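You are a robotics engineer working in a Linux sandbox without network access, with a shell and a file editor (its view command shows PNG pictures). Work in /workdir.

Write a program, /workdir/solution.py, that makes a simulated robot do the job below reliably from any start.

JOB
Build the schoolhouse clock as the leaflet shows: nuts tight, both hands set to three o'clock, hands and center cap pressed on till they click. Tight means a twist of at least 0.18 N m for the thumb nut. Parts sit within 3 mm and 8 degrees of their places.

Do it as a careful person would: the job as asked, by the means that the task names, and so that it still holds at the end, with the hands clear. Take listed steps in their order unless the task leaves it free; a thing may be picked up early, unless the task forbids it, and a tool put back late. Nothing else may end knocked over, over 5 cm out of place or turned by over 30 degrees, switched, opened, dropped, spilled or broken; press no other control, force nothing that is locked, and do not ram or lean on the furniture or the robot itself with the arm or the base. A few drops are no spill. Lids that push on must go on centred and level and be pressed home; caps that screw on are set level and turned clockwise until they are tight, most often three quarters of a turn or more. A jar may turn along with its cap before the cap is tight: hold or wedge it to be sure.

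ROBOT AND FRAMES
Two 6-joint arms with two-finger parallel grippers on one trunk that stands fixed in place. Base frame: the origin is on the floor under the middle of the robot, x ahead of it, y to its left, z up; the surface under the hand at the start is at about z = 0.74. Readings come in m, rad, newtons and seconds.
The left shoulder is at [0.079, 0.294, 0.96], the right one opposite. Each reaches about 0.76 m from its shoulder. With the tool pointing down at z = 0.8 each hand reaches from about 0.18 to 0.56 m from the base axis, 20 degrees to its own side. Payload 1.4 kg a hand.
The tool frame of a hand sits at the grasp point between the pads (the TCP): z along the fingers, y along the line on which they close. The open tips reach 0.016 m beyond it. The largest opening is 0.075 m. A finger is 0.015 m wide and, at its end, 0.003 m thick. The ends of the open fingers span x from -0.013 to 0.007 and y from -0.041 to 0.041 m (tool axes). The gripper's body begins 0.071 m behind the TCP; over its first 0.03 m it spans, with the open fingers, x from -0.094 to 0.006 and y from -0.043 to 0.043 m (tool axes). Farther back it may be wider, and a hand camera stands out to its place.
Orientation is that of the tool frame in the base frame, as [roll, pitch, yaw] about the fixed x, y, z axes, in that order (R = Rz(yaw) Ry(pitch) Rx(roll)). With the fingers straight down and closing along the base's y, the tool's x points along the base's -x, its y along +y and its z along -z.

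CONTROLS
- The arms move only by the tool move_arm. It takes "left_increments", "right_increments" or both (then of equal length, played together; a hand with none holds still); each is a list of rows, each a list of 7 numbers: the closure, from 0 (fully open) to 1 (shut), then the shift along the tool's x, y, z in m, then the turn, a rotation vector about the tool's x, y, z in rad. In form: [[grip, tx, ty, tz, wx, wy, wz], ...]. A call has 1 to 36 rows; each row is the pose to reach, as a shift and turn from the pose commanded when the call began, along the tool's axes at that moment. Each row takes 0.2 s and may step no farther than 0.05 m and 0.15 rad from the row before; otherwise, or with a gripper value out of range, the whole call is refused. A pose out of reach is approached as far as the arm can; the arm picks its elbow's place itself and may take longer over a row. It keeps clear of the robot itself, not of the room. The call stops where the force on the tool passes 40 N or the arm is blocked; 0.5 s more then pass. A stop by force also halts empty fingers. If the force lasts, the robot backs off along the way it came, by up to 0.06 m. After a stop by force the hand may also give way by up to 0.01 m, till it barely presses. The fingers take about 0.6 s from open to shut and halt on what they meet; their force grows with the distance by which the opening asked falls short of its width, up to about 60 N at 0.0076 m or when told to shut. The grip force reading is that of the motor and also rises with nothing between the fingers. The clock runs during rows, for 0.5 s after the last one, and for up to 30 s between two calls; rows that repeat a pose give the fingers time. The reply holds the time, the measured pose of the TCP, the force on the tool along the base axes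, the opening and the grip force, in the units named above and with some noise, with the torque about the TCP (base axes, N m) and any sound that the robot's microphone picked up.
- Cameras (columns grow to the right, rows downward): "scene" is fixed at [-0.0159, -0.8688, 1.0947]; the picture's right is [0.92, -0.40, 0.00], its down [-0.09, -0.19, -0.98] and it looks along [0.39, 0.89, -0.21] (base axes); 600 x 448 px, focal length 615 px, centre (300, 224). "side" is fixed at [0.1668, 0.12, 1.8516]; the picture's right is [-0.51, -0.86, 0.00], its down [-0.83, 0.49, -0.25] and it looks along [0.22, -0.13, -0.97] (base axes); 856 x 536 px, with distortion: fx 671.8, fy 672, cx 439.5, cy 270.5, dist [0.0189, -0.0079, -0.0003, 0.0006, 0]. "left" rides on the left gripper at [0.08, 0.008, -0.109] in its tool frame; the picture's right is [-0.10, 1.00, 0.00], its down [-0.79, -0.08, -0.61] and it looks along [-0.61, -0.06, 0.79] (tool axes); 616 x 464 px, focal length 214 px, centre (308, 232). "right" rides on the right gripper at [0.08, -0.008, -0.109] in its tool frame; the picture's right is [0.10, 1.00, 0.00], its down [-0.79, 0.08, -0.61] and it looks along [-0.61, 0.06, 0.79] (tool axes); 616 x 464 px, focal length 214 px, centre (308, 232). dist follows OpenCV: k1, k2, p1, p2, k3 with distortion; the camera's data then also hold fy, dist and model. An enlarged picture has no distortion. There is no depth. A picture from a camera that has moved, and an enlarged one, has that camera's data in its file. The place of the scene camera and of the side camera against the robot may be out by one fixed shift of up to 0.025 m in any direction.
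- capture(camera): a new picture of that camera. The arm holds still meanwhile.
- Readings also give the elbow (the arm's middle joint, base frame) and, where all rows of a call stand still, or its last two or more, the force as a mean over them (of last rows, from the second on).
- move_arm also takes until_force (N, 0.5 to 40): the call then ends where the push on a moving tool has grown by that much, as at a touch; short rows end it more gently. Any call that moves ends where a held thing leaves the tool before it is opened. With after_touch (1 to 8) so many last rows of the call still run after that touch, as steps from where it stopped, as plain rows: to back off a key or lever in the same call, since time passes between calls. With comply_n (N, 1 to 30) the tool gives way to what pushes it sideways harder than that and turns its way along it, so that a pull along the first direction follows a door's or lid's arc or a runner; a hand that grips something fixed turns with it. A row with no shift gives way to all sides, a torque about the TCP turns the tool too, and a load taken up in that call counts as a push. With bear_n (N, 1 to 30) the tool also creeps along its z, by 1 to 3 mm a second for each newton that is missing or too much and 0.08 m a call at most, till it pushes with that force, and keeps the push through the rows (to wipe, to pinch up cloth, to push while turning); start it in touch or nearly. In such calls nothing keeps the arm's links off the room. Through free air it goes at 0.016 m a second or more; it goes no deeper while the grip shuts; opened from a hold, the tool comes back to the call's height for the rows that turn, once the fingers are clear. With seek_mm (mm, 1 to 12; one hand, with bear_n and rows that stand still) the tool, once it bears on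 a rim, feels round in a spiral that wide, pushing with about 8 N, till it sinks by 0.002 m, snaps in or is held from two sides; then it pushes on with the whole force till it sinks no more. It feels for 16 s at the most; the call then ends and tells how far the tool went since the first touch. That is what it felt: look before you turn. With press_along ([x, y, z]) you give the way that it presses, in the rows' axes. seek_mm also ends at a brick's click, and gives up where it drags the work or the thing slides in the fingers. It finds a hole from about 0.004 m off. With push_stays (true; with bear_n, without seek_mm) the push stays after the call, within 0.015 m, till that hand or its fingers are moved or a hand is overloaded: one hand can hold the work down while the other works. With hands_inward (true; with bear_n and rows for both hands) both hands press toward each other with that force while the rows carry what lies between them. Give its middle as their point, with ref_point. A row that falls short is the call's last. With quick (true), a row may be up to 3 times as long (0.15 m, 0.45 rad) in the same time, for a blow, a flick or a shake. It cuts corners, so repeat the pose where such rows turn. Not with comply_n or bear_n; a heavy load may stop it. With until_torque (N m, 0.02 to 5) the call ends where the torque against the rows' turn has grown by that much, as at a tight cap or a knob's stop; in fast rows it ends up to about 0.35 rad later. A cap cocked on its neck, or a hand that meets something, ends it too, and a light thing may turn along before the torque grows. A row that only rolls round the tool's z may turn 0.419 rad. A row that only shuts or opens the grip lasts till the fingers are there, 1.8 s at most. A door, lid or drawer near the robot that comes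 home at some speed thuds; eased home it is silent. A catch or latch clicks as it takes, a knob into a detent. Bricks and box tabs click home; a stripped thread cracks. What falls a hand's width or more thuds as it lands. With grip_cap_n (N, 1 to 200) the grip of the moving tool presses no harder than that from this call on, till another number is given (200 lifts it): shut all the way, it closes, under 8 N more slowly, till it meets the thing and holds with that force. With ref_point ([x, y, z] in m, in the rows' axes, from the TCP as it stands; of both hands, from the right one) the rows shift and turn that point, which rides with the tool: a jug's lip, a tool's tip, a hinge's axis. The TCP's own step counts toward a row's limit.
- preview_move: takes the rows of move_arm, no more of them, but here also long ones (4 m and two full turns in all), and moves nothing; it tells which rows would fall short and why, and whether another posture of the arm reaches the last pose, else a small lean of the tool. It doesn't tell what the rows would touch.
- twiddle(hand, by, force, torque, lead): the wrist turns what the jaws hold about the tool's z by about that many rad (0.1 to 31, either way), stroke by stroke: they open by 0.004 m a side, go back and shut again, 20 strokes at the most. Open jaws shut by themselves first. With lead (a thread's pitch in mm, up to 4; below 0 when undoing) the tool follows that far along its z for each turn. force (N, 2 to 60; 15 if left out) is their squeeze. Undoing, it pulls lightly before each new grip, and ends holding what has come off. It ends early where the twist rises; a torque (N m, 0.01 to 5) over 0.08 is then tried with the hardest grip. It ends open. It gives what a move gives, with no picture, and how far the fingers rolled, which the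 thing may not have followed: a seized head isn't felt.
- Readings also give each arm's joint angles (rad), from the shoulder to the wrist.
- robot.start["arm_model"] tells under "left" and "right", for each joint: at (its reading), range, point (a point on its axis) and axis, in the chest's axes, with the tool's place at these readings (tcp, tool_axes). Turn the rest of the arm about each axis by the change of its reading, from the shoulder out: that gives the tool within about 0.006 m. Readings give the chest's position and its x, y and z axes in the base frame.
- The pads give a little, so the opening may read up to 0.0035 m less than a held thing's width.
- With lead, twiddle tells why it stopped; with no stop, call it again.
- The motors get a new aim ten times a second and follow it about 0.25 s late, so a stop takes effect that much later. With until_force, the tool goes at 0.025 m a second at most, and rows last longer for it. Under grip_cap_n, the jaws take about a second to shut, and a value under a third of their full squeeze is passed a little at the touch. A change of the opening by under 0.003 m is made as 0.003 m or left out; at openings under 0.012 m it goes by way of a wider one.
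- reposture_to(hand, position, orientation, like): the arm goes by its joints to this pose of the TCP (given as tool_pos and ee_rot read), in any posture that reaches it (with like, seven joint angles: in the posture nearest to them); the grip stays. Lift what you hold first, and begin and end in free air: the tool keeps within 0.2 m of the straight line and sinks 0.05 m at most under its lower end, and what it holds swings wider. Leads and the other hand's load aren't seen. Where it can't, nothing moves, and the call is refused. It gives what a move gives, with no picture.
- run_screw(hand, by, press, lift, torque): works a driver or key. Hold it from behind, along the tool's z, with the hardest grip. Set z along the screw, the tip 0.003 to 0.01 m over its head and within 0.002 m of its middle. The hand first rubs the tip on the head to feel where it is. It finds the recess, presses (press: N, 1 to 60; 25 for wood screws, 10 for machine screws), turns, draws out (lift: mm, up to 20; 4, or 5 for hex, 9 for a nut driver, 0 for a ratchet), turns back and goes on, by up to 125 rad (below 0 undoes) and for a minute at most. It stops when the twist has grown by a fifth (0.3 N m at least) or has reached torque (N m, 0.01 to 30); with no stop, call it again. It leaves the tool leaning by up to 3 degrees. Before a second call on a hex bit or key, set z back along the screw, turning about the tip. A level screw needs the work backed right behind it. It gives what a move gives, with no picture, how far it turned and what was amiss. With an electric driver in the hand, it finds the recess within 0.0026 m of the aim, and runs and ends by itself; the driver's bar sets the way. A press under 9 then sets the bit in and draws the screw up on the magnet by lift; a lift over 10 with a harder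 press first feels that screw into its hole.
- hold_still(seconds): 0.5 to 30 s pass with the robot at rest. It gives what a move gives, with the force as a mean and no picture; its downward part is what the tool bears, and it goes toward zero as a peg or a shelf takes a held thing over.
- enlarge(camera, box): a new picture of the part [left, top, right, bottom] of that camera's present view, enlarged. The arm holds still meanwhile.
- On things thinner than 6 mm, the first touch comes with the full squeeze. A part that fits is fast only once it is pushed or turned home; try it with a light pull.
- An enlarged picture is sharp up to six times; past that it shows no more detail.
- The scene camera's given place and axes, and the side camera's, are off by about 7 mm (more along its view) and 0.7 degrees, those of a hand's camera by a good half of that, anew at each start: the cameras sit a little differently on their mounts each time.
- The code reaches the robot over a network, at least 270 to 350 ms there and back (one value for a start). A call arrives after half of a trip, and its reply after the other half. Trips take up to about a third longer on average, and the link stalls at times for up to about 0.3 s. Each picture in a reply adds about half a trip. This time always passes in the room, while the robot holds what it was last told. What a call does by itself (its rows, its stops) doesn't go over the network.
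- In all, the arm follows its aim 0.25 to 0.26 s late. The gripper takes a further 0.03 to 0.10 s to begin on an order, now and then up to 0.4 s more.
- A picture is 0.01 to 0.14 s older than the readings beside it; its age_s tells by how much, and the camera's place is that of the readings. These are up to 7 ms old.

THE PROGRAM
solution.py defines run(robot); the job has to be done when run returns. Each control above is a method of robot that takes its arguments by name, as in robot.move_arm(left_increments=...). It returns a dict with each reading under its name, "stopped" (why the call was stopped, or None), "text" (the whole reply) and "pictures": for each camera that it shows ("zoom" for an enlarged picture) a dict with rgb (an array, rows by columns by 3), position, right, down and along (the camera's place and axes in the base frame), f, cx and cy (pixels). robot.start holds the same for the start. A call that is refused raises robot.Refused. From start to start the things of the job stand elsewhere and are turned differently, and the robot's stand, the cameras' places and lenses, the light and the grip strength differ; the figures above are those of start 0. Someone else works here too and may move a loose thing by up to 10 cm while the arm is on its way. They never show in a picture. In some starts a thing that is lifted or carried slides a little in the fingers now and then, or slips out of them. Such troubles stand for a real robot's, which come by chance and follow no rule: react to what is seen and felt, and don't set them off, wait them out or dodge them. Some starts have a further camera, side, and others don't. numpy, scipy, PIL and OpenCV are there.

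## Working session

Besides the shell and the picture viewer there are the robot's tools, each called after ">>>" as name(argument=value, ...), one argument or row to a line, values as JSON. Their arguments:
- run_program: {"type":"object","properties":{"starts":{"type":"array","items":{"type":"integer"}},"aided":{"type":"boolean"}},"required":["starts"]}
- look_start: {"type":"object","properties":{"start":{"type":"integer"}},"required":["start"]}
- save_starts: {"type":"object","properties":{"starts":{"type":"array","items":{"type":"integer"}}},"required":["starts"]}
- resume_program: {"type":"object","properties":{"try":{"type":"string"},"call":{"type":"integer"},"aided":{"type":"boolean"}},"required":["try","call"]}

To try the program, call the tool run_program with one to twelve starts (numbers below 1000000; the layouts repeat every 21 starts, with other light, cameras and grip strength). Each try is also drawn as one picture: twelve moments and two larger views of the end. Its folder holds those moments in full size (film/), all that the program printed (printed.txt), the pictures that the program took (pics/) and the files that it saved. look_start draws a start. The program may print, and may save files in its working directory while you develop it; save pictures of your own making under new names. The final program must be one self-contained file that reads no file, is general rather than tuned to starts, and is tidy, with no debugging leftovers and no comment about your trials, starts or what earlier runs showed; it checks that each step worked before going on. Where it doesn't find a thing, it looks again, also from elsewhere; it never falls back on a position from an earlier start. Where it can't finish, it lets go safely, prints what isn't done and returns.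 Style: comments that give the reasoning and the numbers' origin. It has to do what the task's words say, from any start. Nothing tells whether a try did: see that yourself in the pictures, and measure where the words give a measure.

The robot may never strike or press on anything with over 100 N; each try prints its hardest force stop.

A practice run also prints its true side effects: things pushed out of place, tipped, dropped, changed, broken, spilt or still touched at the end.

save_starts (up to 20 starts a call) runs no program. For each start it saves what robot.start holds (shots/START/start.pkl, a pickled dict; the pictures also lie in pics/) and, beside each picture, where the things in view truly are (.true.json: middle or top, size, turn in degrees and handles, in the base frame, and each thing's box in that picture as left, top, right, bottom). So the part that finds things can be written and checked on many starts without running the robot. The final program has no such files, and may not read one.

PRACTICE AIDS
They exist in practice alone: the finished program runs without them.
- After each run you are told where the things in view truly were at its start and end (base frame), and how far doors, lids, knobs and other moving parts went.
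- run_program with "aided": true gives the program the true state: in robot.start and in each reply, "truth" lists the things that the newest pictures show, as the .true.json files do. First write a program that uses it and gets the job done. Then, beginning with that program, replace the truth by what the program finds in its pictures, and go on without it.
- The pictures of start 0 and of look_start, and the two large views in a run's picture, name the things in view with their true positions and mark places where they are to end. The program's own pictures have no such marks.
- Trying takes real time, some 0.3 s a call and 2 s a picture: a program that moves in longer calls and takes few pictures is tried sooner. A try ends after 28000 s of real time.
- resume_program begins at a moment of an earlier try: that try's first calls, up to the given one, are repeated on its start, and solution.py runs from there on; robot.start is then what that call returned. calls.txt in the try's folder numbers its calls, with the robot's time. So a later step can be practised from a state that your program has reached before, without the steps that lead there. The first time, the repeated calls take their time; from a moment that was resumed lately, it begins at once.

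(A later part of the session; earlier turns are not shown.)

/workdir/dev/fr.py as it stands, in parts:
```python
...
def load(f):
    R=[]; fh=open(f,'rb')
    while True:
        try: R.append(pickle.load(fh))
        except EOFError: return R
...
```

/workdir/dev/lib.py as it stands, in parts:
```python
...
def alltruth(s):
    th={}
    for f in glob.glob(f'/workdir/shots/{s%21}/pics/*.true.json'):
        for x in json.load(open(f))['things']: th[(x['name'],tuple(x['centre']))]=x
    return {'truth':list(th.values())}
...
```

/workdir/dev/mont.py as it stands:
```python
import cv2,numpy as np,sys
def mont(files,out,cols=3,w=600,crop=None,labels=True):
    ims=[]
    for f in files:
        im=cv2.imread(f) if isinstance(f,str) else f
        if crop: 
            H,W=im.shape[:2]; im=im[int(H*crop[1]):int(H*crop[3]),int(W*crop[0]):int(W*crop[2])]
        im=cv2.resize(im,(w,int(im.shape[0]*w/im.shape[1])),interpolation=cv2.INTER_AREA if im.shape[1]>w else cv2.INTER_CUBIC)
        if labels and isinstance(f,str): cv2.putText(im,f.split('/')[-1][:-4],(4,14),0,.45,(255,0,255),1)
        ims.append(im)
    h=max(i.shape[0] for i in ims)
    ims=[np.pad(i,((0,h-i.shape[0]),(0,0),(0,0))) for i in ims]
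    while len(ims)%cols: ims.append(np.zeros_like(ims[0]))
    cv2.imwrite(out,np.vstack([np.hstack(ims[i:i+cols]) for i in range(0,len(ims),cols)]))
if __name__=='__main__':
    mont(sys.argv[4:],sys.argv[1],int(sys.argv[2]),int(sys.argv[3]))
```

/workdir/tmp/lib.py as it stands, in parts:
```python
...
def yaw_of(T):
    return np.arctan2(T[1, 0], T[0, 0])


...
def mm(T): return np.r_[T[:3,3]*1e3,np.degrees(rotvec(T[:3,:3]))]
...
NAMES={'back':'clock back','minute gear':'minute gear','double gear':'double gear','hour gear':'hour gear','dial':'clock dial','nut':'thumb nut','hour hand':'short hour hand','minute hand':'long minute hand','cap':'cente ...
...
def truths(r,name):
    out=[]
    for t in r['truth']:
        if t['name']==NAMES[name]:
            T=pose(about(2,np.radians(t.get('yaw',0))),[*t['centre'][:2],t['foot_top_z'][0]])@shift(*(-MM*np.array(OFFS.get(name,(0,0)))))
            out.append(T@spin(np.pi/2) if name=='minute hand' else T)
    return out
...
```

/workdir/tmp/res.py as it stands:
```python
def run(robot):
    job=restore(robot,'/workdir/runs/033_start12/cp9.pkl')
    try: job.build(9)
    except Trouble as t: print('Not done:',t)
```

```bash
cd /workdir; cat dev/build.py dev/tools.py dev/lib.py dev/x20.py; cat src/c_vision.py | head -250
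```

```text
import sys, glob, re
final='--final' in sys.argv
extra=[a for a in sys.argv[1:] if not a.startswith('--')]
text=''
for f in sorted(glob.glob('/workdir/src/*.py')):
    text+=open(f).read()
if final:
    text=''.join(l for l in text.splitlines(True) if not l.rstrip().endswith('#dev'))
else:
    text+='\n\n'+open('/workdir/dev/tools.py').read()
for f in extra: text+='\n\n'+open(f).read()
out='/workdir/tmp/lib.py' if '--lib' in sys.argv else '/workdir/solution.py'
open(out,'w').write(text)
compile(text,out,'exec')
import pickle, time, os
np.set_printoptions(precision=2,suppress=True,linewidth=190)
_LOG=open('log.txt','a') if os.path.basename(os.getcwd())!='workdir' else None
NOW=[0.0]
def log(*a):
    s='%6.1f '%NOW[0]+' '.join(('%.3g'%x if isinstance(x,(float,np.floating)) else str(x)) for x in a)
    if _LOG: _LOG.write(s+'\n'); _LOG.flush()
    else: print(s)
_PLAY=open('play.txt','a') if _LOG else None
_CMD={}
def record(kind,arm,options,rows):
    r=arm.reply; NOW[0]=r['time_s']; n=len(rows)
    st=arm.robot.start
    C=_CMD.get(arm.side,pose(Rotation.from_euler('xyz',st[arm.side+'_ee_rot']).as_matrix(),st[arm.side+'_tool_pos']))
    cs=np.array([C@untwist(x) for x in rows]); _CMD[arm.side]=cs[-1]
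    import sys as _s
    who=[]; f=_s._getframe(2)
    while f and len(who)<4: who.append(f.f_code.co_name); f=f.f_back
    with open('cmd.pk','ab') as fh: pickle.dump((NOW[0],arm.side,who,arm.joints(cs),arm.joints(arm.reading),r[arm.side+'_joint angles'] if arm.side+'_joint angles' in r else None,r[arm.side+'_ft_force'],r[arm.side+'_wrist_torque']),fh)
    _PLAY.write('%6.1f %s %s n=%d %s | %s\n'%(r['time_s'],kind,arm.side,n,options,r['text'].replace('\n',' ; '))); _PLAY.flush()
def said(r):
    skip=('time_s','left_','right_','chest','left joints','right joints')
    return ' ; '.join(l for l in r['text'].split('\n') if l.strip() and not l.startswith(skip))
def mm(T): return np.r_[T[:3,3]*1e3,np.degrees(rotvec(T[:3,:3]))]
_N=[0]
def draw(view,*things):
    im=np.clip(view.rgb,0,255).astype(np.uint8).copy()
    for shape,T in things:
        P,n,m=outline(view,shape,T)
        for u,v in view.pixels(apply(T,P)).round().astype(int): im[v:v+2,u:u+2]=(255,0,255)
    return np.ascontiguousarray(im[...,::-1])
def snap(tag,view,*things):
    _N[0]+=1
    jpg=cv2.imencode('.jpg',np.clip(view.rgb,0,255).astype(np.uint8)[...,::-1],[cv2.IMWRITE_JPEG_QUALITY,96,cv2.IMWRITE_JPEG_SAMPLING_FACTOR,cv2.IMWRITE_JPEG_SAMPLING_FACTOR_444])[1]
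    named=[(next((k for k,v in SHAPES.items() if v is shape),shape),T) for shape,T in things]
    pickle.dump((jpg,view.f,view.centre,view.T,cv2.imencode('.png',view.hidden)[1],named),open('s%04d_%03d_%s.pk'%(NOW[0],_N[0],tag.replace(' ','')),'wb'))
def unsnap(path):
    jpg,f,c,T,h,named=pickle.load(open(path,'rb'))
    v=View(cv2.imdecode(jpg,1)[...,::-1].astype(np.float32),f,c,T); v.hidden=cv2.imdecode(h,0)
    return v,[(SHAPES[s] if isinstance(s,str) else s,T) for s,T in named]
def sheet(ims,cols=3,w=460,out='/workdir/tmp/m.png'):
    T=[]
    for label,im in ims:
        im=cv2.resize(im,(w,w*464//616),interpolation=cv2.INTER_AREA); cv2.putText(im,label,(3,14),0,.45,(0,255,255),1); T.append(im)
    T+=[T[0]*0]*(-len(T)%cols)
    cv2.imwrite(out,np.vstack([np.hstack(T[i:i+cols]) for i in range(0,len(T),cols)]))
NAMES={'back':'clock back','minute gear':'minute gear','double gear':'double gear','hour gear':'hour gear','dial':'clock dial','nut':'thumb nut','hour hand':'short hour hand','minute hand':'long minute hand','cap':'center cap'}
OFFS={'back':(0,20.5),'dial':(0,19.5),'hour hand':(12.5,0),'minute hand':(0,23.5)}
def truths(r,name):
    out=[]
    for t in r['truth']:
        if t['name']==NAMES[name]:
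            T=pose(about(2,np.radians(t.get('yaw',0))),[*t['centre'][:2],t['foot_top_z'][0]])@shift(*(-MM*np.array(OFFS.get(name,(0,0)))))
            out.append(T@spin(np.pi/2) if name=='minute hand' else T)
    return out
class Counted:
    def __init__(s,robot): s._r=robot; s.start=robot.start; s.calls=0; s.Refused=robot.Refused
    def __getattr__(s,k):
        f=getattr(s._r,k)
        def g(*a,**kw):
            s.calls+=1; return f(*a,**kw)
        return g
def checkpoint(job,k):
    ix=lambda p: None if p is None else job.parts.index(p)
    views=[(v.rgb.astype(np.uint8),v.f,v.centre,v.T,v.hidden) for v in getattr(job,'views',[])] if k==-1 else []
    pickle.dump(dict(arms=[{n:(ix(v) if n=='load' else v) for n,v in a.__dict__.items() if n not in('robot','reply','partner')} for a in job.arms],
      parts=[{n:v for n,v in p.__dict__.items() if n!='shape'} for p in job.parts],room=job.room.__dict__,station=job.station,axle=job.axle,views=views,
      pictures={c:{n:(v if n!='rgb' else np.asarray(v,np.uint8)) for n,v in job.arms[0].robot.start['pictures'][c].items()} for c in('left','right')}),open('cp%d.pkl'%k,'wb'))
    log('=====',k,'calls',getattr(job.arms[0].robot,'calls',0),'cpu',time.process_time())
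def restore(robot,path):
    S=pickle.load(open(path,'rb')); robot=Counted(robot); robot.start=dict(robot.start,pictures=S['pictures']); job=Job(robot)
    for a,d in zip(job.arms,S['arms']):
        a.__dict__.update(d); a.load=None if d['load'] is None else job.parts[d['load']]
    for p,d in zip(job.parts,S['parts']): p.__dict__.update(d)
    job.room=Room.__new__(Room); job.room.__dict__.update(S['room']); job.station=S['station']; job.axle=S['axle']
    return job
import sys,json,glob
exec(open('/workdir/tmp/lib.py').read().replace("_LOG=open('log.txt','a') if os.path.basename(os.getcwd())!='workdir' else None","_LOG=None"))
def alltruth(s):
    th={}
    for f in glob.glob(f'/workdir/shots/{s%21}/pics/*.true.json'):
        for x in json.load(open(f))['things']: th[(x['name'],tuple(x['centre']))]=x
    return {'truth':list(th.values())}
def cmds(run):
    out=[]
    with open('/workdir/runs/%s/cmd.pk'%run,'rb') as f:
        while True:
            try: out.append(pickle.load(f))
            except EOFError: return out
def run(robot):
    job=Job(Counted(robot))
    try: job.attempt(job.survey); checkpoint(job,-1)
    except Trouble as t: print(t)


# ------------------------------------------------------------------ vision
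# Hue, its tolerance (degrees), and the ranges of saturation and value of each
# material.  They are wide because every picture has its own exposure and cast.
MATERIALS = {
    "yellow": (48, 13, 0.50, 1.1, 50, 300), "green": (116, 50, 0.30, 1.1, 20, 300),
    "blue": (225, 18, 0.42, 1.1, 30, 300), "red": (358, 14, 0.40, 1.1, 45, 300),
    "wood": (37, 16, 0.18, 0.68, 60, 300), "post": (23, 9, 0.42, 0.85, 40, 235),
    "steel": (0, 999, -1, 0.30, 40, 300), "white": (0, 999, -1, 0.22, 130, 300),
    "roof": (222, 30, 0.18, 0.60, 35, 165), "dark": (0, 999, -1, 0.45, -20, 135),
}


def ramp(x, width):
    return np.clip(0.5 + x / width, 0, 1)


def likeness(material, rgb, bright=None):
    """How much (0..1) pixels look like a material; dark is relative to bright."""
    hsv = cv2.cvtColor(np.ascontiguousarray(rgb, np.float32), cv2.COLOR_RGB2HSV)
    h, s, v = hsv[..., 0], hsv[..., 1], hsv[..., 2]
    hue, tolerance, s0, s1, v0, v1 = MATERIALS[material]
    if material == "dark":
        s = s * v / (v + 15)               # noise must not pass for colour
    like = (ramp(tolerance - np.abs((h - hue + 180) % 360 - 180), 6) * ramp(s - s0, 0.12)
            * ramp(s1 - s, 0.12) * ramp(v - v0, 20) * ramp(v1 - v, 30))
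    if material == "dark":
        bright = np.percentile(v, 75) if bright is None else bright
        like = like * ramp(0.66 - v / np.maximum(bright, 70), 0.15)
    return like


def tints(rgb):
    """Logarithms of blue over red, of green over both, and of green; shade keeps the first two."""
    red, green, blue = np.log(cv2.GaussianBlur(np.float32(rgb), (0, 0), 1.3) + 4).transpose(2, 0, 1)
    return blue - red, green - (blue + red) / 2, green


def white_balance(rgb):
    """Gains that make the table, which fills most of this picture, a neutral grey."""
    tint, cast, level = tints(rgb)
    grey = (np.abs(tint) < 0.45) & (np.abs(cast) < 0.15) & (level > 4.4)
    if grey.mean() < 0.1:
        return np.ones(3, np.float32)
    tint, cast = np.percentile(tint[grey], 65) - 0.03, np.median(cast[grey]) - 0.015
    return np.exp([tint / 2 + cast / 3, -2 * cast / 3, cast / 3 - tint / 2], dtype=np.float32)


def hull(uv):
    return cv2.convexHull(uv.astype(np.float32), returnPoints=False)[:, 0]


def paint(image, uv, value):
    corners = np.round(np.clip(uv[hull(uv)], -2e4, 2e4) * 16).astype(np.int32)
    cv2.fillConvexPoly(image, corners, value, 8, 4)


class View:
    """A picture, the camera's pose, and the pixels that the hand hides."""

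    def __init__(self, rgb, f, centre, T):
        self.rgb, self.f, self.centre, self.T = rgb, f, np.asarray(centre, float), T
        self.height, self.width = rgb.shape[:2]
        self.hidden = np.zeros(rgb.shape[:2], np.uint8)

    def pixels(self, points):
        C = (np.asarray(points) - self.T[:3, 3]) @ self.T[:3, :3]
        return self.f * C[..., :2] / np.maximum(C[..., 2:], 1e-3) + self.centre

    def on_plane(self, uv, z):
        """The points at height z that these pixels look at."""
        uv = (np.asarray(uv, float) - self.centre) / self.f
        ray = np.concatenate([uv, np.ones(uv.shape[:-1] + (1,))], -1) @ self.T[:3, :3].T
        return self.T[:3, 3] + ray * (z - self.T[2, 3]) / np.minimum(ray[..., 2:], -1e-3)

    def inside(self, uv, border=0):
        return ((uv >= border) & (uv <= (self.width - 1 - border,
                                         self.height - 1 - border))).all(-1)

    def labels(self, shape, T):
        """For each pixel, 1 + the index of the piece that is seen there."""
        image = np.zeros((self.height, self.width), np.uint8)
        for k, (piece, _) in enumerate(shape):
            paint(image, self.pixels(apply(T, piece)), k + 1)
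        return image

    def hide(self, shape, T):
        """Mask what the shape covers, and 0.7 mm round it at the fingertips."""
        size = 2 * int(2 + 0.005 * self.f) + 1
        self.hidden |= cv2.dilate(self.labels(shape, T), np.ones((size, size))) > 0

    def window(self, low, high, size):
        """The part between two pixel corners, scaled to about size pixels."""
        x0, y0 = np.clip(low, 0, (self.width - 8, self.height - 8)).astype(int)
        x1, y1 = np.clip(high, (x0 + 8, y0 + 8), (self.width, self.height)).astype(int)
        scale = min(1.0, size / max(x1 - x0, y1 - y0))
        rgb = cv2.resize(self.rgb[y0:y1, x0:x1], None, fx=scale, fy=scale,
                         interpolation=cv2.INTER_AREA)
        view = View(rgb, self.f * scale, (self.centre - (x0, y0) + 0.5) * scale - 0.5, self.T)
        view.hidden = cv2.resize(self.hidden[y0:y1, x0:x1], rgb.shape[1::-1],
                                 interpolation=cv2.INTER_NEAREST)
        return view


def outline(view, shape, T, spacing=5.0):
    """Visible points where one material of the shape borders on another.

    Gives the points (shape frame), their outward normals in the picture, and
    their materials.
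    """
    points, normals, index = [], [], []
    for k, (piece, material) in enumerate(shape):
        uv = view.pixels(apply(T, piece))
        a = hull(uv)
        b = np.roll(a, -1)
        side = uv[b] - uv[a]
        length = norm(side, axis=1) + 1e-9
        run = np.r_[0, np.cumsum(length)]
        if material == "unseen" or run[-1] > 2e4:
            continue
        s = np.arange(spacing / 2, run[-1], spacing)
        e = np.searchsorted(run, s) - 1
        t = ((s - run[e]) / length[e])[:, None]
        points.append(piece[a[e]] * (1 - t) + piece[b[e]] * t)
        normals.append(np.c_[side[e, 1], -side[e, 0]] / length[e, None])
        index.append(np.full(len(s), k + 1))
    if not points:
        return np.zeros((0, 3)), np.zeros((0, 2)), np.zeros(0, str)
    points, normals, index = (np.concatenate(x) for x in (points, normals, index))
    uv = view.pixels(apply(T, points))
    keep = view.inside(uv, 4)
    points, normals, index, uv = points[keep], normals[keep], index[keep], uv[keep]

    def beside(image, distance):
        u, v = np.round(uv + distance * normals).astype(int).T
        return image[v, u]

    labels = view.labels(shape, T)
    materials = np.array([""] + [material for _, material in shape])
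    outer = beside(labels, 2.5)
    keep = ((beside(labels, -1.5) == index) & (outer < index)
            & (materials[outer] != materials[index]) & (beside(view.hidden, 0) == 0))
    return points[keep], normals[keep], materials[index[keep]]


def find_edges(view, uv, normals, materials, reach):
    """Along each normal, the offset (px) at which its material ends."""
    s = np.arange(-reach - 5, reach + 6.0)
    profile = 0
    for sideways in (-1, 0, 1):
        q = (uv + sideways * normals[:, ::-1] * (-1, 1))[:, None] + s[:, None] * normals[:, None]
        profile = profile + cv2.remap(view.rgb, q.astype(np.float32), None, cv2.INTER_LINEAR,
                                      borderMode=cv2.BORDER_REPLICATE) / 3
    gradient = np.gradient(profile, axis=1)
    slope = norm(gradient, axis=2)
    drop = np.zeros(slope.shape)
    for material in set(materials):
        rows = materials == material
        like = likeness(material, profile[rows], profile[rows].max((1, 2))[:, None])
        drop[rows] = sum(np.roll(like, k, 1) - np.roll(like, -k, 1) for k in (2, 3)) / 2
    peak = (slope >= np.roll(slope, 1, 1)) & (slope > np.roll(slope, -1, 1))
    score = np.maximum(drop, 0) * slope / (slope + 12) * (peak & (np.abs(s) <= reach))
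    rows = np.arange(len(uv))
    k = np.argmax(score * np.exp(-0.7 * (s / reach) ** 2), 1)
    found = score[rows, k] > 0.08
    # The centroid of the gradient's peak places the edge to a tenth of a pixel.
    k, near = np.clip(k, 2, len(s) - 3), np.arange(-2, 3)
    weight = np.stack([(gradient[rows, k + j] * gradient[rows, k]).sum(1) for j in near], 1)
    weight = np.maximum(weight - 0.25 * slope[rows, k, None] ** 2, 0)
    return s[k] + weight @ near / (weight.sum(1) + 1e-9), found


def fit(view, shape, T, sigma, reaches=(16, 8, 4, 3)):
    """Move the shape until its outline lies on the edges in the picture.

    sigma is how far the pose may differ from T, along and about its own axes;
    reaches say how far (px) edges are sought in each round.  Gives the pose
    and the share of the outline that was matched.
    """
    prior, stiffness = T, np.diag(1 / np.asarray(sigma, float) ** 2)
    for reach in reaches:
        points, normals, materials = outline(view, shape, T)
        if len(points) < 10:
            return T, 0.0
        uv = view.pixels(apply(T, points))
        offset, found = find_edges(view, uv, normals, materials, reach)
        if found.sum() < 10:
            return T, 0.0
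        edges = (uv + offset[:, None] * normals)[found]
        points, normals = points[found], normals[found]
        for step in range(6):
            local = inv(view.T) @ T
            C = apply(local, points)
            errors = ((view.pixels(apply(T, points)) - edges) * normals).sum(1)
            g = np.c_[normals, -(normals * C[:, :2]).sum(1) / C[:, 2]] * view.f / C[:, 2:]
            g = g @ local[:3, :3]
            jacobian = np.c_[g, np.cross(points, g)]
            # Wrong edges lose their weight as the scale shrinks to a pixel.
            weight = (1 + (errors / max(1.0, reach / 2 * 0.6 ** step)) ** 2) ** -2
            pull = jacobian.T @ (weight * errors) + stiffness @ twist(inv(prior) @ T)
            T = T @ untwist(-np.linalg.solve((jacobian.T * weight) @ jacobian + stiffness, pull))
    matched = np.abs(errors) < np.maximum(1.5, 0.3 * MM * view.f / C[:, 2])
    return T, float(matched.sum() / len(found))


def corners(shape, T):
    return apply(T, np.vstack([piece for piece, _ in shape]))


def match(view, shape, T, search, turns=(0.0,), plane=None):
    """Slide the shape's silhouette over the picture, by up to search (m).

    The shape stays in the plane with this normal (its own xy plane if None).
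    Gives the best pose and its score: 1 where each material fills its place
    and ends there, 0 where nothing is seen, below 0 on bare table.
    """
    uv = view.pixels(np.vstack([corners(shape, T @ spin(a)) for a in turns[::4]]))
    middle = corners(shape, T).mean(0)
    pad = search * view.f / max(apply(inv(view.T), middle)[2], 0.05) + 0.1 * np.ptp(uv, axis=0)
    size = min(260, 56 * (np.ptp(uv, axis=0) + 2 * pad).max() / np.ptp(uv, axis=0).max())
    part = view.window(uv.min(0) - pad, uv.max(0) + pad, size)
    reach = int(pad.max() * part.f / view.f) + 1
    materials = np.array([""] + [material for _, material in shape])
    evidence = {m: cv2.copyMakeBorder((2 * likeness(m, part.rgb) - 1) * (part.hidden == 0),
                                      *[reach] * 4, cv2.BORDER_CONSTANT, value=0)
                for m in set(materials) - {"", "unseen", "steel"}}
    best = (-np.inf, T, None)
    for angle in turns:
        seen, total, area = materials[part.labels(shape, T @ spin(angle))], 0, 1
        for material, image in evidence.items():
            inside = (seen == material).astype(np.float32)
            stencil = 2 * inside - cv2.dilate(inside, np.ones((7, 7)))
            total = total + cv2.matchTemplate(image.astype(np.float32), stencil, cv2.TM_CCORR)
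            area += np.abs(stencil).sum()
        _, score, _, at = cv2.minMaxLoc(total / area)
        if score > best[0]:
            best = (score, T @ spin(angle), np.array(at) - reach)
    score, T, moved_by = best
    normal = T[:3, 2] if plane is None else plane
    ray = part.T[:3, :3] @ np.r_[(part.pixels(middle) + moved_by - part.centre) / part.f, 1]
    point = part.T[:3, 3] + ray * ((middle - part.T[:3, 3]) @ normal) / (ray @ normal)
    return shift(*(point - middle)) @ T, score
```

```bash
cd /workdir; nproc; python3 dev/build.py --lib; (for f in runs/037*/cp-1.pkl runs/036*/cp-1.pkl; do echo $f; done) | xargs -P 4 -n 1 python3 dev/dry.py
```

```text
2
037_start28 st(0.36,-0.09) c0.5 n0.37 f0.49 n:R0> n:R0> B:R6> mg:R0 dg:R0 hg:R0 TROUBLE the dial cannot be reached 3s
037_start26 st(0.34,-0.10) c0.8 n0.35 f0.49 mg:R0> n:R0> hh:R0> B:R0> mg:R0 dg:R0 hg:R0 TROUBLE the dial cannot be reached 3s
037_start29 st(0.36,0.09) c0.3 n0.37 f0.49 n:L0> B:L0> mg:R0 dg:L6 hg:R6 D:L2 n:L0 gap43 n:R0 gap36 TURN90 n:R0 gap38 hh:L0 mh:L0 c:L0 7s
037_start30 st(0.35,0.12) c0.1 n0.34 f0.51 B:L0> mg:L4 dg:L4 hg:R0 D:L0 
   !go-7 [13/33 room 13 need 20 ball load at [345. 124. 814.] d 13 ends 13 25 wall [-0.71  0.44]]
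   n:R0 gap42 n:L0 gap39 n:R0> n:L0 gap38 hh:L0 mh:L0 c:R7> c:L0 8s
037_start31 st(0.35,0.10) c0.0 n0.35 f0.49 B:L0> mg:R6 dg:R4 hg:L4 D:L0 n:L0 gap40 n:R0 gap29 TURN119 n:L0 gap39 hh:R4> hh:L0 mh:L0 c:R0 7s
037_start36 st(0.40,0.03) c1.2 n0.43 f0.47 n:L0> mh:R0> B:L4> mg:R2 
   !go-11 [8/31 room 2 need 13 ball [ -9.  46. -85.] at [ 285.  334. 1079.] d 2 ends -10 25 wall [-0.7   0.36]]
   dg:L7 hg:R6 
   !go-12 [9/31 room 8 need 20 ball [ -9.  46. -85.] at [ 316.  329. 1069.] d 8 ends -10 20 wall [-0.7   0.36]]
   TROUBLE there is no clear way 3s
037_start32 st(0.36,-0.06) c0.5 n0.38 f0.47 dg:R0> c:R0> B:L0> mg:L7 dg:R0 hg:R0 D:L2 n:R0 gap36 TURN45 n:L0 gap41 n:R6> n:R0 gap34 hh:R6> hh:R0 mh:L0 c:R0 12s
037_start34 st(0.41,0.11) c1.4 n0.40 f0.54 mg:L0> n:L0> n:L0> hh:L4> B:L6> mg:L0 dg:L0 hg:R6 D:L2 n:L0 gap39 n:L0 gap22 TURN90 n:R0> n:L0 gap41 hh:L0> hh:L0 mh:L0 c:L0 10s
037_start38 st(0.45,-0.08) c3.5 n0.45 f0.55 mg:R0> dg:R2> n:R0> c:R0> B:L6> mg:R0 dg:R0 TROUBLE the hour gear cannot be reached 4s
037_start39 st(0.40,-0.09) c0.6 n0.40 f0.51 hg:R0> mh:L0> 
   !go-20 [12/19 room -1 need 19 ball [ -9.  46. -85.] at [ 312.  334. 1063.] d -1 ends 14 -13 wall [-0.69  0.36]]
   TROUBLE there is no clear way 2s
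037_start35 st(0.36,0.04) c0.2 n0.40 f0.45 dg:L0> B:L0> mg:L0 dg:L0 hg:R0 D:L0 n:R0 gap29 TURN45 n:R0> n:L0 gap40 TURN59 n:R6> n:R0 gap39 hh:R4> hh:R0 mh:L0 c:R0 13s
037_start37 st(0.41,0.06) c0.6 n0.42 f0.50 n:L0> mh:R4> B:L4> mg:R0 dg:R2 hg:R6 D:L2 n:L0 gap38 TURN-45 n:R0 gap43 n:R7> n:L0 gap37 hh:L0 mh:R0 c:R4> c:L0 10s
036_start22 st(0.41,-0.07) c0.6 n0.41 f0.51 n:R0> n:R0> B:L6> mg:R4 dg:L6 hg:R4 D:L0 n:R0 gap43 n:L0 gap33 TURN-59 n:R0> n:L0 gap35 hh:R0 mh:L0 c:R0 7s
036_start23 st(0.41,0.09) c1.0 n0.41 f0.53 mg:L0> n:L0> hh:L0> B:L0> mg:L0 dg:L7 hg:L6 D:L0 n:L0 gap37 TURN75 n:L0 gap43 n:R6> n:R0 gap34 hh:L0 mh:L0 TROUBLE the cap cannot be reached 9s
036_start25 st(0.41,0.11) c0.6 n0.40 f0.54 n:L0> B:L0> mg:L4 dg:L6 hg:L6 D:L0 n:L0 gap39 n:R0 TROUBLE there is no clear way 3s
036_start24 st(0.40,0.10) c0.2 n0.39 f0.52 B:L0> mg:L6 dg:R4 hg:R4 D:L0 
   !go-7 [2/30 room 13 need 20 ball [ -44.    0. -195.] at [ 548.  386. 1023.] d 13 ends 13 24 wall [-0.72  0.44]]
   n:L0 gap25 n:R0> n:L0 gap23 TURN-45 n:L4> n:R0 gap39 hh:R7> hh:L0 mh:L0 c:L0 7s
036_start27 st(0.37,-0.05) c0.5 n0.39 f0.47 n:R0> hh:R2> B:L0> mg:R2 dg:R4 hg:R4 
   !go-31 [11/32 room -11 need 20 ball [-78.  46. -85.] at [ 426.  328. 1072.] d -11 ends -25 18 wall [-0.69  0.35]]
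   TROUBLE there is no clear way 1s
036_start21 st(0.36,0.04) c0.8 n0.40 f0.45 dg:L0> n:L0> mh:L0> B:L0> mg:R0 dg:L0 hg:L6 D:L0 TURN45 n:L0 gap42 n:R0 gap38 TURN75 n:R6> n:R0 gap39 hh:R4> hh:R0 mh:L0> mh:L0 c:R0 13s
```

```bash
cd /workdir; cat > tmp/far.py <<'E'
exec(open('/workdir/dev/lib.py').read())
for s in range(21):
    r=alltruth(s); o=[]
    for n in NAMES:
        for T in truths(r,n):
            d=min(np.hypot(T[0,3]-.06,T[1,3]-y) for y in(.3,-.3))
            if d>0.6: o.append('%s(%.3f,%.3f,%.0f) d%.3f'%(n,T[0,3],T[1,3],np.degrees(yaw_of(T)),d))
    print(s,'; '.join(o))
E
python3 tmp/far.py; ls shots/5/pics shots/17/pics; python3 - <<'E'
import json
for s in (5,7,17):
    th={}
    import glob
    for f in glob.glob(f'/workdir/shots/{s}/pics/*.true.json'):
        for x in json.load(open(f))['things']: th[(x['name'],tuple(x['centre']))]=x
    print(s)
    for k,x in th.items(): print('  ',x['name'],x['centre'],x.get('yaw'),x.get('size'))
E
```

```text
0 
1 
2 double gear(0.667,0.094,84) d0.641; nut(0.651,-0.168,-154) d0.606
3 minute gear(0.610,0.045,-128) d0.606; hour hand(0.673,-0.109,-131) d0.642
4 
5 dial(0.671,0.021,137) d0.672
6 cap(0.621,-0.047,-170) d0.615
7 dial(0.708,0.091,-140) d0.681
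8 
9 cap(0.647,-0.156,45) d0.604
10 
11 
12 
13 
14 
15 double gear(0.628,0.060,83) d0.617; nut(0.664,-0.181,94) d0.616
16 nut(0.632,-0.050,150) d0.624
17 hour gear(0.696,-0.078,-3) d0.674; nut(0.678,-0.159,-139) d0.634; nut(0.732,0.001,-130) d0.736
18 minute gear(0.713,-0.245,126) d0.655; hour hand(0.658,0.009,91) d0.665
19 double gear(0.662,-0.089,-86) d0.638; hour gear(0.713,-0.219,47) d0.658
20 
shots/17/pics:
000_left.json
000_left.png
000_left.true.json
000_right.json
000_right.png
000_right.true.json
000_scene.json
000_scene.png
000_scene.true.json
000_side.json
000_side.png
000_side.true.json

shots/5/pics:
000_left.json
000_left.png
000_left.true.json
000_right.json
000_right.png
000_right.true.json
000_scene.json
000_scene.png
000_scene.true.json
000_side.json
000_side.png
000_side.true.json
5
   clock back [0.496, -0.114, 0.77] -135.0 [0.16, 0.186, 0.061]
   minute gear [0.345, -0.042, 0.763] 151.0 [0.019, 0.018, 0.046]
   double gear [0.435, -0.241, 0.747] 24.0 [0.051, 0.051, 0.015]
   hour gear [0.418, 0.053, 0.755] 48.0 [0.054, 0.054, 0.03]
   clock dial [0.658, 0.007, 0.746] 137.0 [0.16, 0.184, 0.012]
   thumb nut [0.453, -0.372, 0.745] 106.0 [0.026, 0.026, 0.01]
   thumb nut [0.407, -0.023, 0.745] 130.0 [0.026, 0.026, 0.01]
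   thumb nut [0.536, -0.253, 0.745] -157.0 [0.026, 0.026, 0.01]
   short hour hand [0.283, -0.091, 0.744] 15.0 [0.052, 0.027, 0.008]
   long minute hand [0.493, 0.113, 0.744] -122.0 [0.02, 0.067, 0.008]
   center cap [0.37, -0.32, 0.745] 28.0 [0.017, 0.017, 0.011]
   yellow bead [0.223, -0.316, 0.748] -135.0 [0.034, 0.034, 0.016]
   red bead [0.269, -0.363, 0.748] -135.0 [0.034, 0.034, 0.016]
   blue bead [0.176, -0.269, 0.748] -135.0 [0.034, 0.034, 0.016]
   blue bead [0.176, -0.363, 0.748] -135.0 [0.034, 0.034, 0.016]
   red bead [0.223, -0.409, 0.748] -135.0 [0.034, 0.034, 0.016]
7
   clock back [0.561, -0.078, 0.77] 34.0 [0.16, 0.186, 0.061]
   minute gear [0.385, 0.041, 0.763] 28.0 [0.019, 0.018, 0.046]
   double gear [0.498, -0.396, 0.747] -150.0 [0.051, 0.051, 0.015]
   hour gear [0.533, -0.261, 0.755] -154.0 [0.054, 0.054, 0.03]
   clock dial [0.721, 0.076, 0.746] -140.0 [0.16, 0.184, 0.012]
   thumb nut [0.358, -0.154, 0.745] 107.0 [0.026, 0.026, 0.01]
   thumb nut [0.324, -0.077, 0.745] -169.0 [0.026, 0.026, 0.01]
   thumb nut [0.467, -0.172, 0.745] -65.0 [0.026, 0.026, 0.01]
   short hour hand [0.417, -0.21, 0.744] 46.0 [0.052, 0.027, 0.008]
   long minute hand [0.578, 0.158, 0.744] -170.0 [0.02, 0.067, 0.008]
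   center cap [0.462, 0.086, 0.745] 29.0 [0.017, 0.017, 0.011]
   blue bead [0.247, -0.199, 0.748] -135.0 [0.034, 0.034, 0.016]
   yellow bead [0.293, -0.245, 0.748] -135.0 [0.034, 0.034, 0.016]
   yellow bead [0.2, -0.245, 0.748] -135.0 [0.034, 0.034, 0.016]
   blue bead [0.247, -0.292, 0.748] -135.0 [0.034, 0.034, 0.016]
   red bead [0.34, -0.292, 0.748] -135.0 [0.034, 0.034, 0.016]
17
   clock back [0.563, 0.087, 0.77] -90.0 [0.16, 0.186, 0.061]
   minute gear [0.447, -0.119, 0.763] -179.0 [0.019, 0.018, 0.046]
   double gear [0.507, -0.073, 0.747] -64.0 [0.051, 0.051, 0.015]
   hour gear [0.696, -0.078, 0.755] -3.0 [0.054, 0.054, 0.03]
   clock dial [0.569, 0.288, 0.746] 6.0 [0.16, 0.184, 0.012]
   thumb nut [0.394, -0.025, 0.745] 66.0 [0.026, 0.026, 0.01]
   thumb nut [0.678, -0.159, 0.745] -139.0 [0.026, 0.026, 0.01]
   thumb nut [0.732, 0.001, 0.745] -130.0 [0.026, 0.026, 0.01]
   short hour hand [0.407, 0.114, 0.744] 1.0 [0.052, 0.027, 0.008]
   long minute hand [0.421, 0.371, 0.744] -121.0 [0.02, 0.067, 0.008]
   center cap [0.484, -0.159, 0.745] 143.0 [0.017, 0.017, 0.011]
   top bar [0.45, -0.5, 0.748] -90.0 [0.19, 0.028, 0.017]
   red bead [0.465, -0.348, 0.748] -90.0 [0.034, 0.034, 0.016]
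   middle beam [0.515, -0.5, 0.746] -90.0 [0.19, 0.028, 0.012]
   yellow bead [0.465, -0.282, 0.748] -90.0 [0.034, 0.034, 0.016]
   green bead [0.531, -0.348, 0.748] -90.0 [0.034, 0.034, 0.016]
```

```bash
cd /workdir; python3 dev/mont.py tmp/m.png 2 760 shots/17/pics/000_side.png shots/7/pics/000_side.png shots/5/pics/000_side.png shots/17/pics/000_scene.png; python3 - <<'E'
import pickle,json
s=pickle.load(open('/workdir/shots/17/start.pkl','rb'))
for j in s['arm_model']['left']['joints'] if isinstance(s['arm_model']['left'],dict) and 'joints' in s['arm_model']['left'] else [s['arm_model']['left']]: print(j)
E
```

```text
{'at': [0.48101, 0.18274, 0.0, 1.46381, 1.50482, 1.56957, 0.47979], 'range': [[-2.58309, 3.01942], [-1.53589, 2.05949], [0.0, 0.0], [0.03491, 3.05433], [-1.53589, 1.53589], [0.03491, 3.10669], [-2.05949, 2.05949]], 'point': [[0.06, 0.3, -0.0409], [0.0777, 0.2907, 0.0], [0.0777, 0.2907, 0.0], [0.1203, 0.2685, 0.2596], [0.3409, 0.1534, 0.3009], [0.3752, 0.1355, 0.2265], [0.3399, 0.1539, 0.1916]], 'axis': [[0.0, 0.0, -1.0], [0.4627, 0.8865, 0.0], [0.0, 0.0, 0.0], [0.4627, 0.8865, 0.0], [0.4627, 0.8865, 0.0], [0.8865, -0.4626, -0.0099], [0.0094, -0.0034, 1.0]], 'slides': [False, False, False, False, False, False, False], 'tcp': [0.2947, 0.1544, 0.061], 'tool_axes': [[-1.0, 0.0011, 0.0094], [0.0012, 1.0, 0.0034], [-0.0094, 0.0034, -1.0]]}
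```

View /workdir/tmp/m.png

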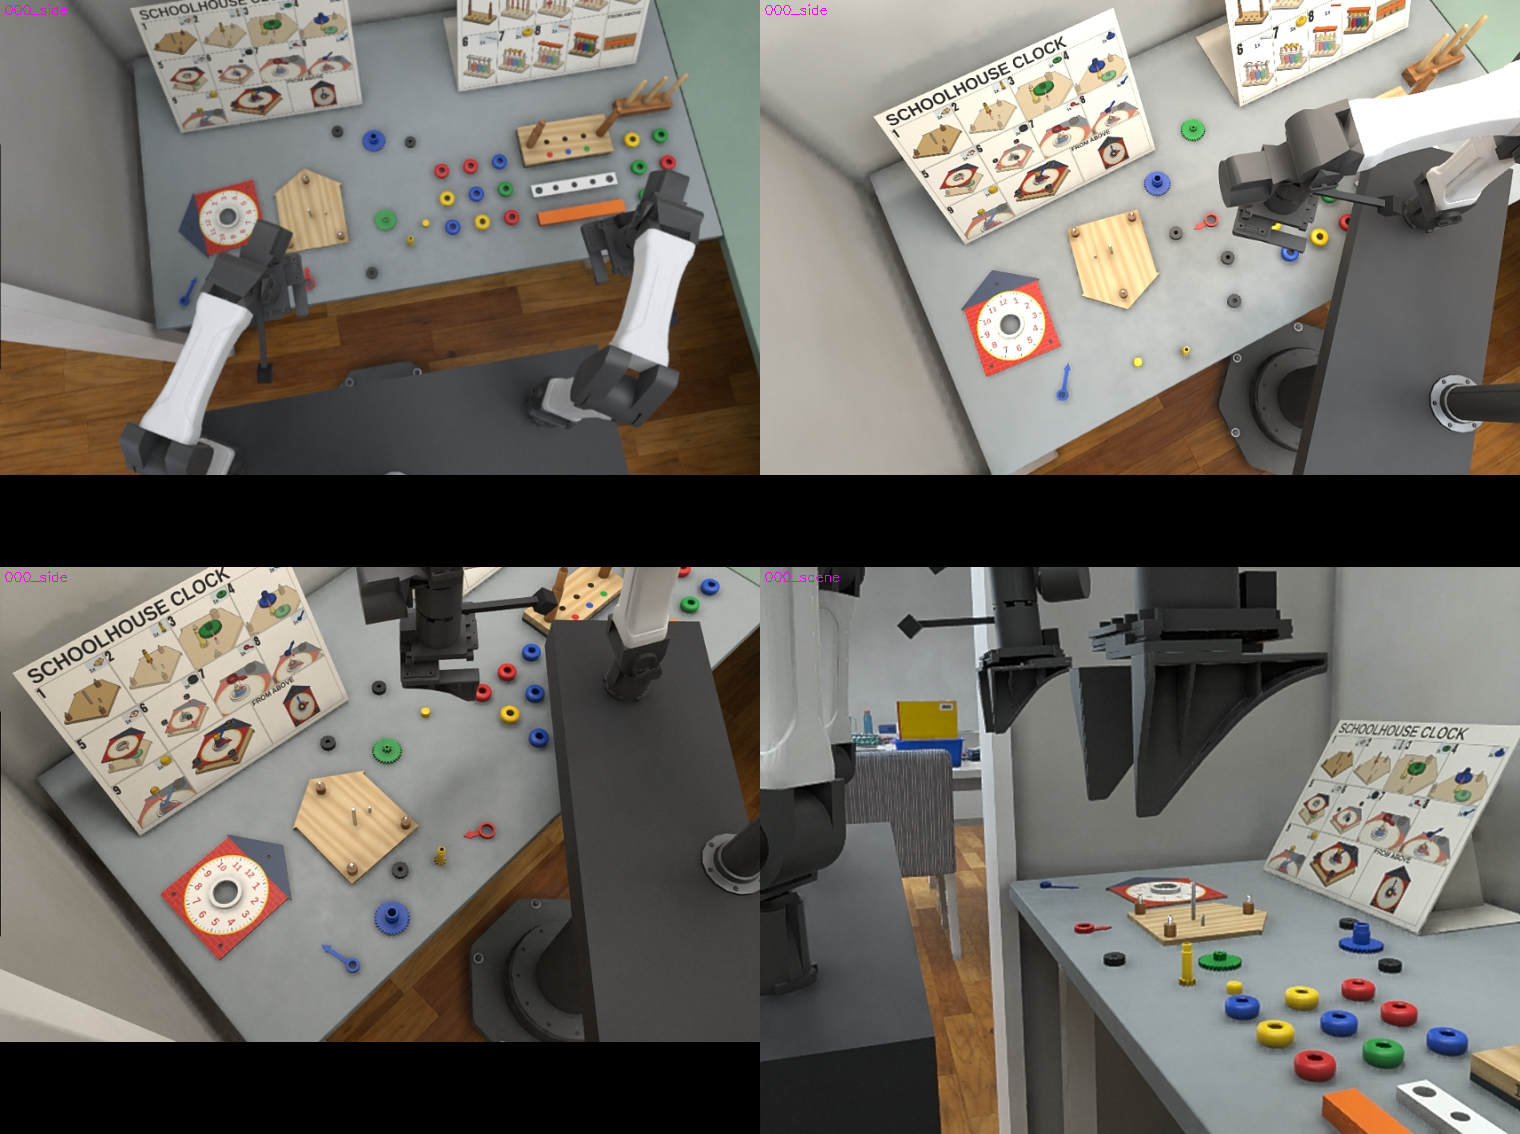

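```bash
cd /workdir; cat dev/sub.py dev/res.sh dev/said.sh dev/lg.sh; for r in 037_start36 037_start39 036_start27; do echo $r; dev/said.sh runs/$r | head -5; done; for r in 036_start22 036_start23; do grep -B6 -A3 "TROUBLE the .* is not where" runs/$r/log.txt | cut -c1-170; grep -A14 "TROUBLE the .* is not where" runs/$r/log.txt | grep spot | cut -c1-170; done
```

```text
def sub(f,a,b):
    f='/workdir/'+(f if '/' in f else 'src/'+f); s=open(f).read(); assert s.count(a)==1,(f,a[:60],s.count(a)); open(f,'w').write(s.replace(a,b))
def cut(f,a,z,b):
    """replace from the start of a up to (not including) z"""
    f='/workdir/'+(f if '/' in f else 'src/'+f); s=open(f).read(); assert s.count(a)==1,(f,a[:60],s.count(a)); i=s.index(a); j=s.index(z,i+1) if z else len(s); open(f,'w').write(s[:i]+b+s[j:])
#!/bin/bash
# res.sh RUN K : build a program that resumes at checkpoint K
cd /workdir; d=$(ls -d runs/$1*|head -1)
cat > tmp/res.py <<P
def run(robot):
    job=restore(robot,'/workdir/$d/cp$2.pkl')
    try: job.build($2)
    except Trouble as t: print('Not done:',t)
P
python3 dev/build.py tmp/res.py $3; grep "===== $2 " $d/log.txt
#!/bin/bash
grep -h -e "out of reach" -e "stopped" -e "heard" -e "leant" -e "left the" /workdir/runs/$1/play.txt | python3 -c "
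import sys
for l in sys.stdin:
    a,b=l.split('|',1); print(a[:28],';'.join(x for x in b.split(' ; ') if not x.strip().startswith(('time_s','left_','right_','chest','left joints','right joints','stops so')))[:230].strip())"
#!/bin/bash
# lg.sh RUN FROM [N] : log from a marker on, without routine lines
sed -n "/$2/,\$p" /workdir/runs/$1*/log.txt | grep -v -e ' go ' -e tipped | tr -s ' ' | cut -c1-130 | head -${3:-200}
037_start36
037_start39
036_start27
 142.3 locate nut 0.826 [ 304.63 -270.43  740.34   -0.01    0.03  -26.71] moved [-0.31 -0.68  0.34]
 142.3 PICK nut right 0.785 0
 142.3 go right 3 0.302 [ 379.37 -152.95  790.     73.51 -164.31   -0.  ]
 147.0 spot nut 0.568 0.39 [121.6  979.12 740.05   0.01  -0.01  -1.38]
 147.0 unseen nut
 147.0 locate nut 0 [ 379.37 -152.95  740.      0.      0.      3.21] moved [0. 0. 0.]
 147.0 TROUBLE the nut is not where it was
 152.8 go right 1 55.8 [ 220. -300. 1000.    0.  180.    0.]
 156.0 go left 1 61.5 [274.59 153.19 980.    48.29 156.12  -7.3 ]
 159.6 spot nut 0.829 0.967 [432.42 150.03 739.41   0.01   0.04   3.44]
--
1080.5 PICK nut left 5.76 0
1080.5 go right 1 1.25 [ 220. -300. 1000.    0.  180.    0.]
1084.8 go left 1 2.7 [432.42 150.03 790.    41.34 175.19   0.  ]
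1088.3 spot nut 0.351 0 [862.88 308.47 740.     0.     0.     0.  ]
1088.3 unseen nut
1088.3 locate nut 0 [432.42 150.03 740.     0.     0.     3.44] moved [0. 0. 0.]
1088.3 TROUBLE the nut is not where it was
1094.0 go left 1 60.3 [ 220.  300. 1000.    0.  180.    0.]
1097.3 go left 1 61 [274.59 153.19 980.    48.29 156.12  -7.3 ]
1100.8 spot nut 0.761 1 [563.5  -65.89 739.64   0.01   0.02  13.63]
 159.6 spot nut 0.829 0.967 [432.42 150.03 739.41   0.01   0.04   3.44]
1100.8 spot nut 0.761 1 [563.5  -65.89 739.64   0.01   0.02  13.63]
1166.0 AXLE 0.958 [1.25 0.72]
1166.0 PICK hour hand left 0.524 0
1166.0 go left 3 2 [ 338.7   359.92  790.16   16.02 -179.29   -0.  ]
1171.2 spot hour hand 0.545 0.303 [ 528.     38.03  740.46    0.02   -0.11 -109.11]
1171.2 unseen hour hand
1171.2 locate hour hand 0 [338.7  359.92 741.86   0.     0.   -19.79] moved [0. 0. 0.]
1171.2 TROUBLE the hour hand is not where it was
1176.6 go left 1 56.1 [ 220.  300. 1000.    0.  180.    0.]
1179.2 go left 1 61.2 [274.59 153.19 980.    48.29 156.12  -7.3 ]
1182.5 spot hour hand 0.464 0.976 [395.43 409.48 738.36  -0.09  -0.01 -17.04]
1182.5 spot hour hand 0.464 0.976 [395.43 409.48 738.36  -0.09  -0.01 -17.04]grep: /workdir/runs/runs/037_start36/play.txt: No such file or directory
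grep: /workdir/runs/runs/037_start39/play.txt: No such file or directory
grep: /workdir/runs/runs/036_start27/play.txt: No such file or directory
```

```bash
cd /workdir; for r in 037_start36 037_start39 036_start27; do echo $r; dev/said.sh $r | head -5; done; grep -e "nut" runs/036_start22/log.txt | grep -e spot -e locate -e PUT -e PICK -e TROUB | cut -c1-110; python3 - <<'E'
exec(open('/workdir/dev/lib.py').read())
print([mm(T)[:2] for T in truths(alltruth(22),'nut')]); print([mm(T)[:2] for T in truths(alltruth(23),'hour hand')])
E
grep "hour hand" runs/036_start23/log.txt | head -12| cut -c1-120
```

```text
037_start36
037_start39
036_start27
  37.5 spot minute gear 0.599 0.989 [355.06 155.13 736.86   0.08  -0.42  44.14]
  37.5 spot nut 0.809 0.632 [ 378.19 -143.43  739.03    0.06    0.01  -13.82]
  37.5 spot nut 0.797 0.965 [435.16 161.85 738.83   0.02   0.05  13.11]
  37.5 spot nut 0.756 0.961 [506.29 -92.08 739.41   0.07  -0.    -4.61]
  37.5 spot nut 0.745 0.571 [819.16 188.96 740.05   0.     0.01   0.54]
  37.5 spot minute hand 0.708 0.984 [ 396.13  268.17  738.35   -0.05    0.01 -138.24]
  49.2 spot nut 0.879 0.963 [ 379.37 -152.95  739.29    0.14   -0.      3.21]
  98.0 PICK nut right 5.24 0
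 104.2 spot nut 0.144 0 [543.12 -18.97 740.     0.     0.     0.  ]
 104.2 spot nut 0.9 0.865 [ 370.29 -157.07  741.52    0.19   -0.11   -8.84]
 104.2 TROUBLE moved meanwhile: nut
 115.2 PICK nut right 0.524 0
 119.9 locate nut 0.783 [ 369.28 -156.2   740.61    0.      0.     -7.88] moved [-1.01  0.87  0.61]
 122.6 locate nut 0.739 [ 369.54 -156.82  741.17    0.01    0.05   -7.96] moved [ 0.26 -0.61  0.56]
 128.4 PUT nut [ 306.   -270.    740.      0.      0.    -23.85]
 142.3 locate nut 0.826 [ 304.63 -270.43  740.34   -0.01    0.03  -26.71] moved [-0.31 -0.68  0.34]
 142.3 PICK nut right 0.785 0
 147.0 spot nut 0.568 0.39 [121.6  979.12 740.05   0.01  -0.01  -1.38]
 147.0 locate nut 0 [ 379.37 -152.95  740.      0.      0.      3.21] moved [0. 0. 0.]
 147.0 TROUBLE the nut is not where it was
 159.6 spot nut 0.829 0.967 [432.42 150.03 739.41   0.01   0.04   3.44]
 186.7 PICK minute gear right 0.262 0.4
 198.3 locate minute gear 1 [350.39 149.28 743.34   0.07   0.1   43.98] moved [-4.67 -5.84  3.34]
 201.0 locate minute gear 0.949 [350.84 150.14 745.94   0.27  -0.13  79.41] moved [0.45 0.86 2.6 ]
 393.5 PICK nut right 0.524 0
 406.7 locate nut 0.778 [ 304.81 -269.58  740.1    -0.01    0.01  -21.67] moved [ 0.18  0.85 -0.24]
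 409.2 locate nut 0.787 [ 304.35 -270.38  740.33   -0.01    0.08  -23.11] moved [-0.45 -0.8   0.23]
 467.3 PUT nut [ 342. -306.  740.    0.    0.    0.]
 481.2 locate nut 0.728 [ 339.56 -305.84  740.66   -0.04    0.02    4.55] moved [-0.79 -0.24  0.66]
 481.2 PICK nut right 0 0
 485.1 locate nut 0.728 [ 339.59 -307.3   740.61   -0.02    0.02    8.73] moved [ 0.03 -1.47 -0.05]
 487.5 locate nut 0.775 [ 339.27 -307.36  740.65   -0.05    0.06    9.79] moved [-0.33 -0.05  0.04]
 517.5 PUT nut [ 342. -306.  740.    0.    0.    0.]
 531.1 locate nut 0.765 [ 339.43 -306.37  740.53   -0.04    0.05    6.83] moved [-0.28 -0.18  0.53]
 531.1 PICK nut right 0.524 0
 534.3 locate nut 0.78 [ 340.26 -305.99  740.47   -0.      0.01    9.27] moved [ 0.83  0.39 -0.06]
 536.6 locate nut 0.78 [ 339.64 -306.1   740.32   -0.03    0.02    6.73] moved [-0.63 -0.11 -0.15]
 805.4 PICK nut left 1.05 0
 810.6 locate nut 0.75 [431.6  150.85 741.21   0.01   0.03  11.16] moved [ -3.56 -11.     1.21]
 813.0 locate nut 0.721 [430.82 149.12 741.95  -0.03   0.03  13.02] moved [-0.78 -1.73  0.75]
1080.5 PICK nut left 5.76 0
1088.3 spot nut 0.351 0 [862.88 308.47 740.     0.     0.     0.  ]
1088.3 locate nut 0 [432.42 150.03 740.     0.     0.     3.44] moved [0. 0. 0.]
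1088.3 TROUBLE the nut is not where it was
1100.8 spot nut 0.761 1 [563.5  -65.89 739.64   0.01   0.02  13.63]
1100.8 PICK nut right 0.262 0.4
1109.4 locate nut 0.885 [558.37 -59.06 739.55   0.01  -0.    15.6 ] moved [-5.13  6.83 -0.45]
1112.3 locate nut 0.958 [559.04 -60.17 740.9   -0.07   0.08   8.42] moved [ 0.67 -1.11  1.35]
1117.7 PUT nut [342.   144.   740.     0.     0.    43.63]
1131.6 locate nut 0.885 [342.42 145.71 745.38   0.13  -0.06  36.53] moved [ 0.48 -0.6   5.38]
1131.6 PICK nut left 5.24 0
1141.8 locate nut 0.708 [343.3  141.8  742.06   0.01   0.01  32.58] moved [ 0.89 -3.92 -3.32]
1144.4 locate nut 0.726 [343.08 141.63 742.42   0.04   0.04  32.46] moved [-0.22 -0.17  0.37]
1335.8 TROUBLE the fingers missed the nut
1505.5 PICK minute hand left 3.4 0
1515.1 locate minute hand 0.985 [ 393.81  258.95  740.92   -0.05   -0.04 -138.98] moved [-2.31 -9.21  0.92]
1517.7 locate minute hand 1 [ 393.88  257.4   741.31   -0.02   -0.02 -139.18] moved [ 0.06 -1.56  0.4 ]
[array([ 380., -151.]), array([507., -97.]), array([435., 158.])]
[array([335.09, 101.45])]
  37.9 spot hour hand 0.579 1 [325.3  103.18 736.92   0.23   0.19 -94.92]
 150.2 PICK hour hand left 0.524 0
 156.8 locate hour hand 0.932 [331.2  108.03 743.35  -0.04  -0.02 -92.47] moved [5.9  4.85 3.35]
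 159.2 locate hour hand 0.967 [331.46 108.79 743.22  -0.09  -0.06 -92.36] moved [ 0.26  0.76 -0.13]
 162.8 grip hour hand 25.6
 164.2 load hour hand 0.851 25.6 change [-0.68 -0.5   0.15 -0.   -0.04 -1.  ] in tool [ 0.35 -0.09 18.3 ]
 164.2 PUT hour hand [342.   360.   740.     0.     0.   -19.92]
 171.5 load hour hand 0.976 25.6 change [ 0.07  0.04 -0.11 -0.01 -0.01 -0.01] in tool [ 0.27 -0.09 18.41]
 177.9 locate hour hand 0.982 [338.7  359.92 741.86   0.1    0.19 -19.79] moved [-1.14 -0.26  1.86]
1159.7 PLAN hour hand pick 4.23e-05 seat 0.334 direct 0.335 staged inf
1166.0 PICK hour hand left 0.524 0
1171.2 spot hour hand 0.545 0.303 [ 528.     38.03  740.46    0.02   -0.11 -109.11]
```

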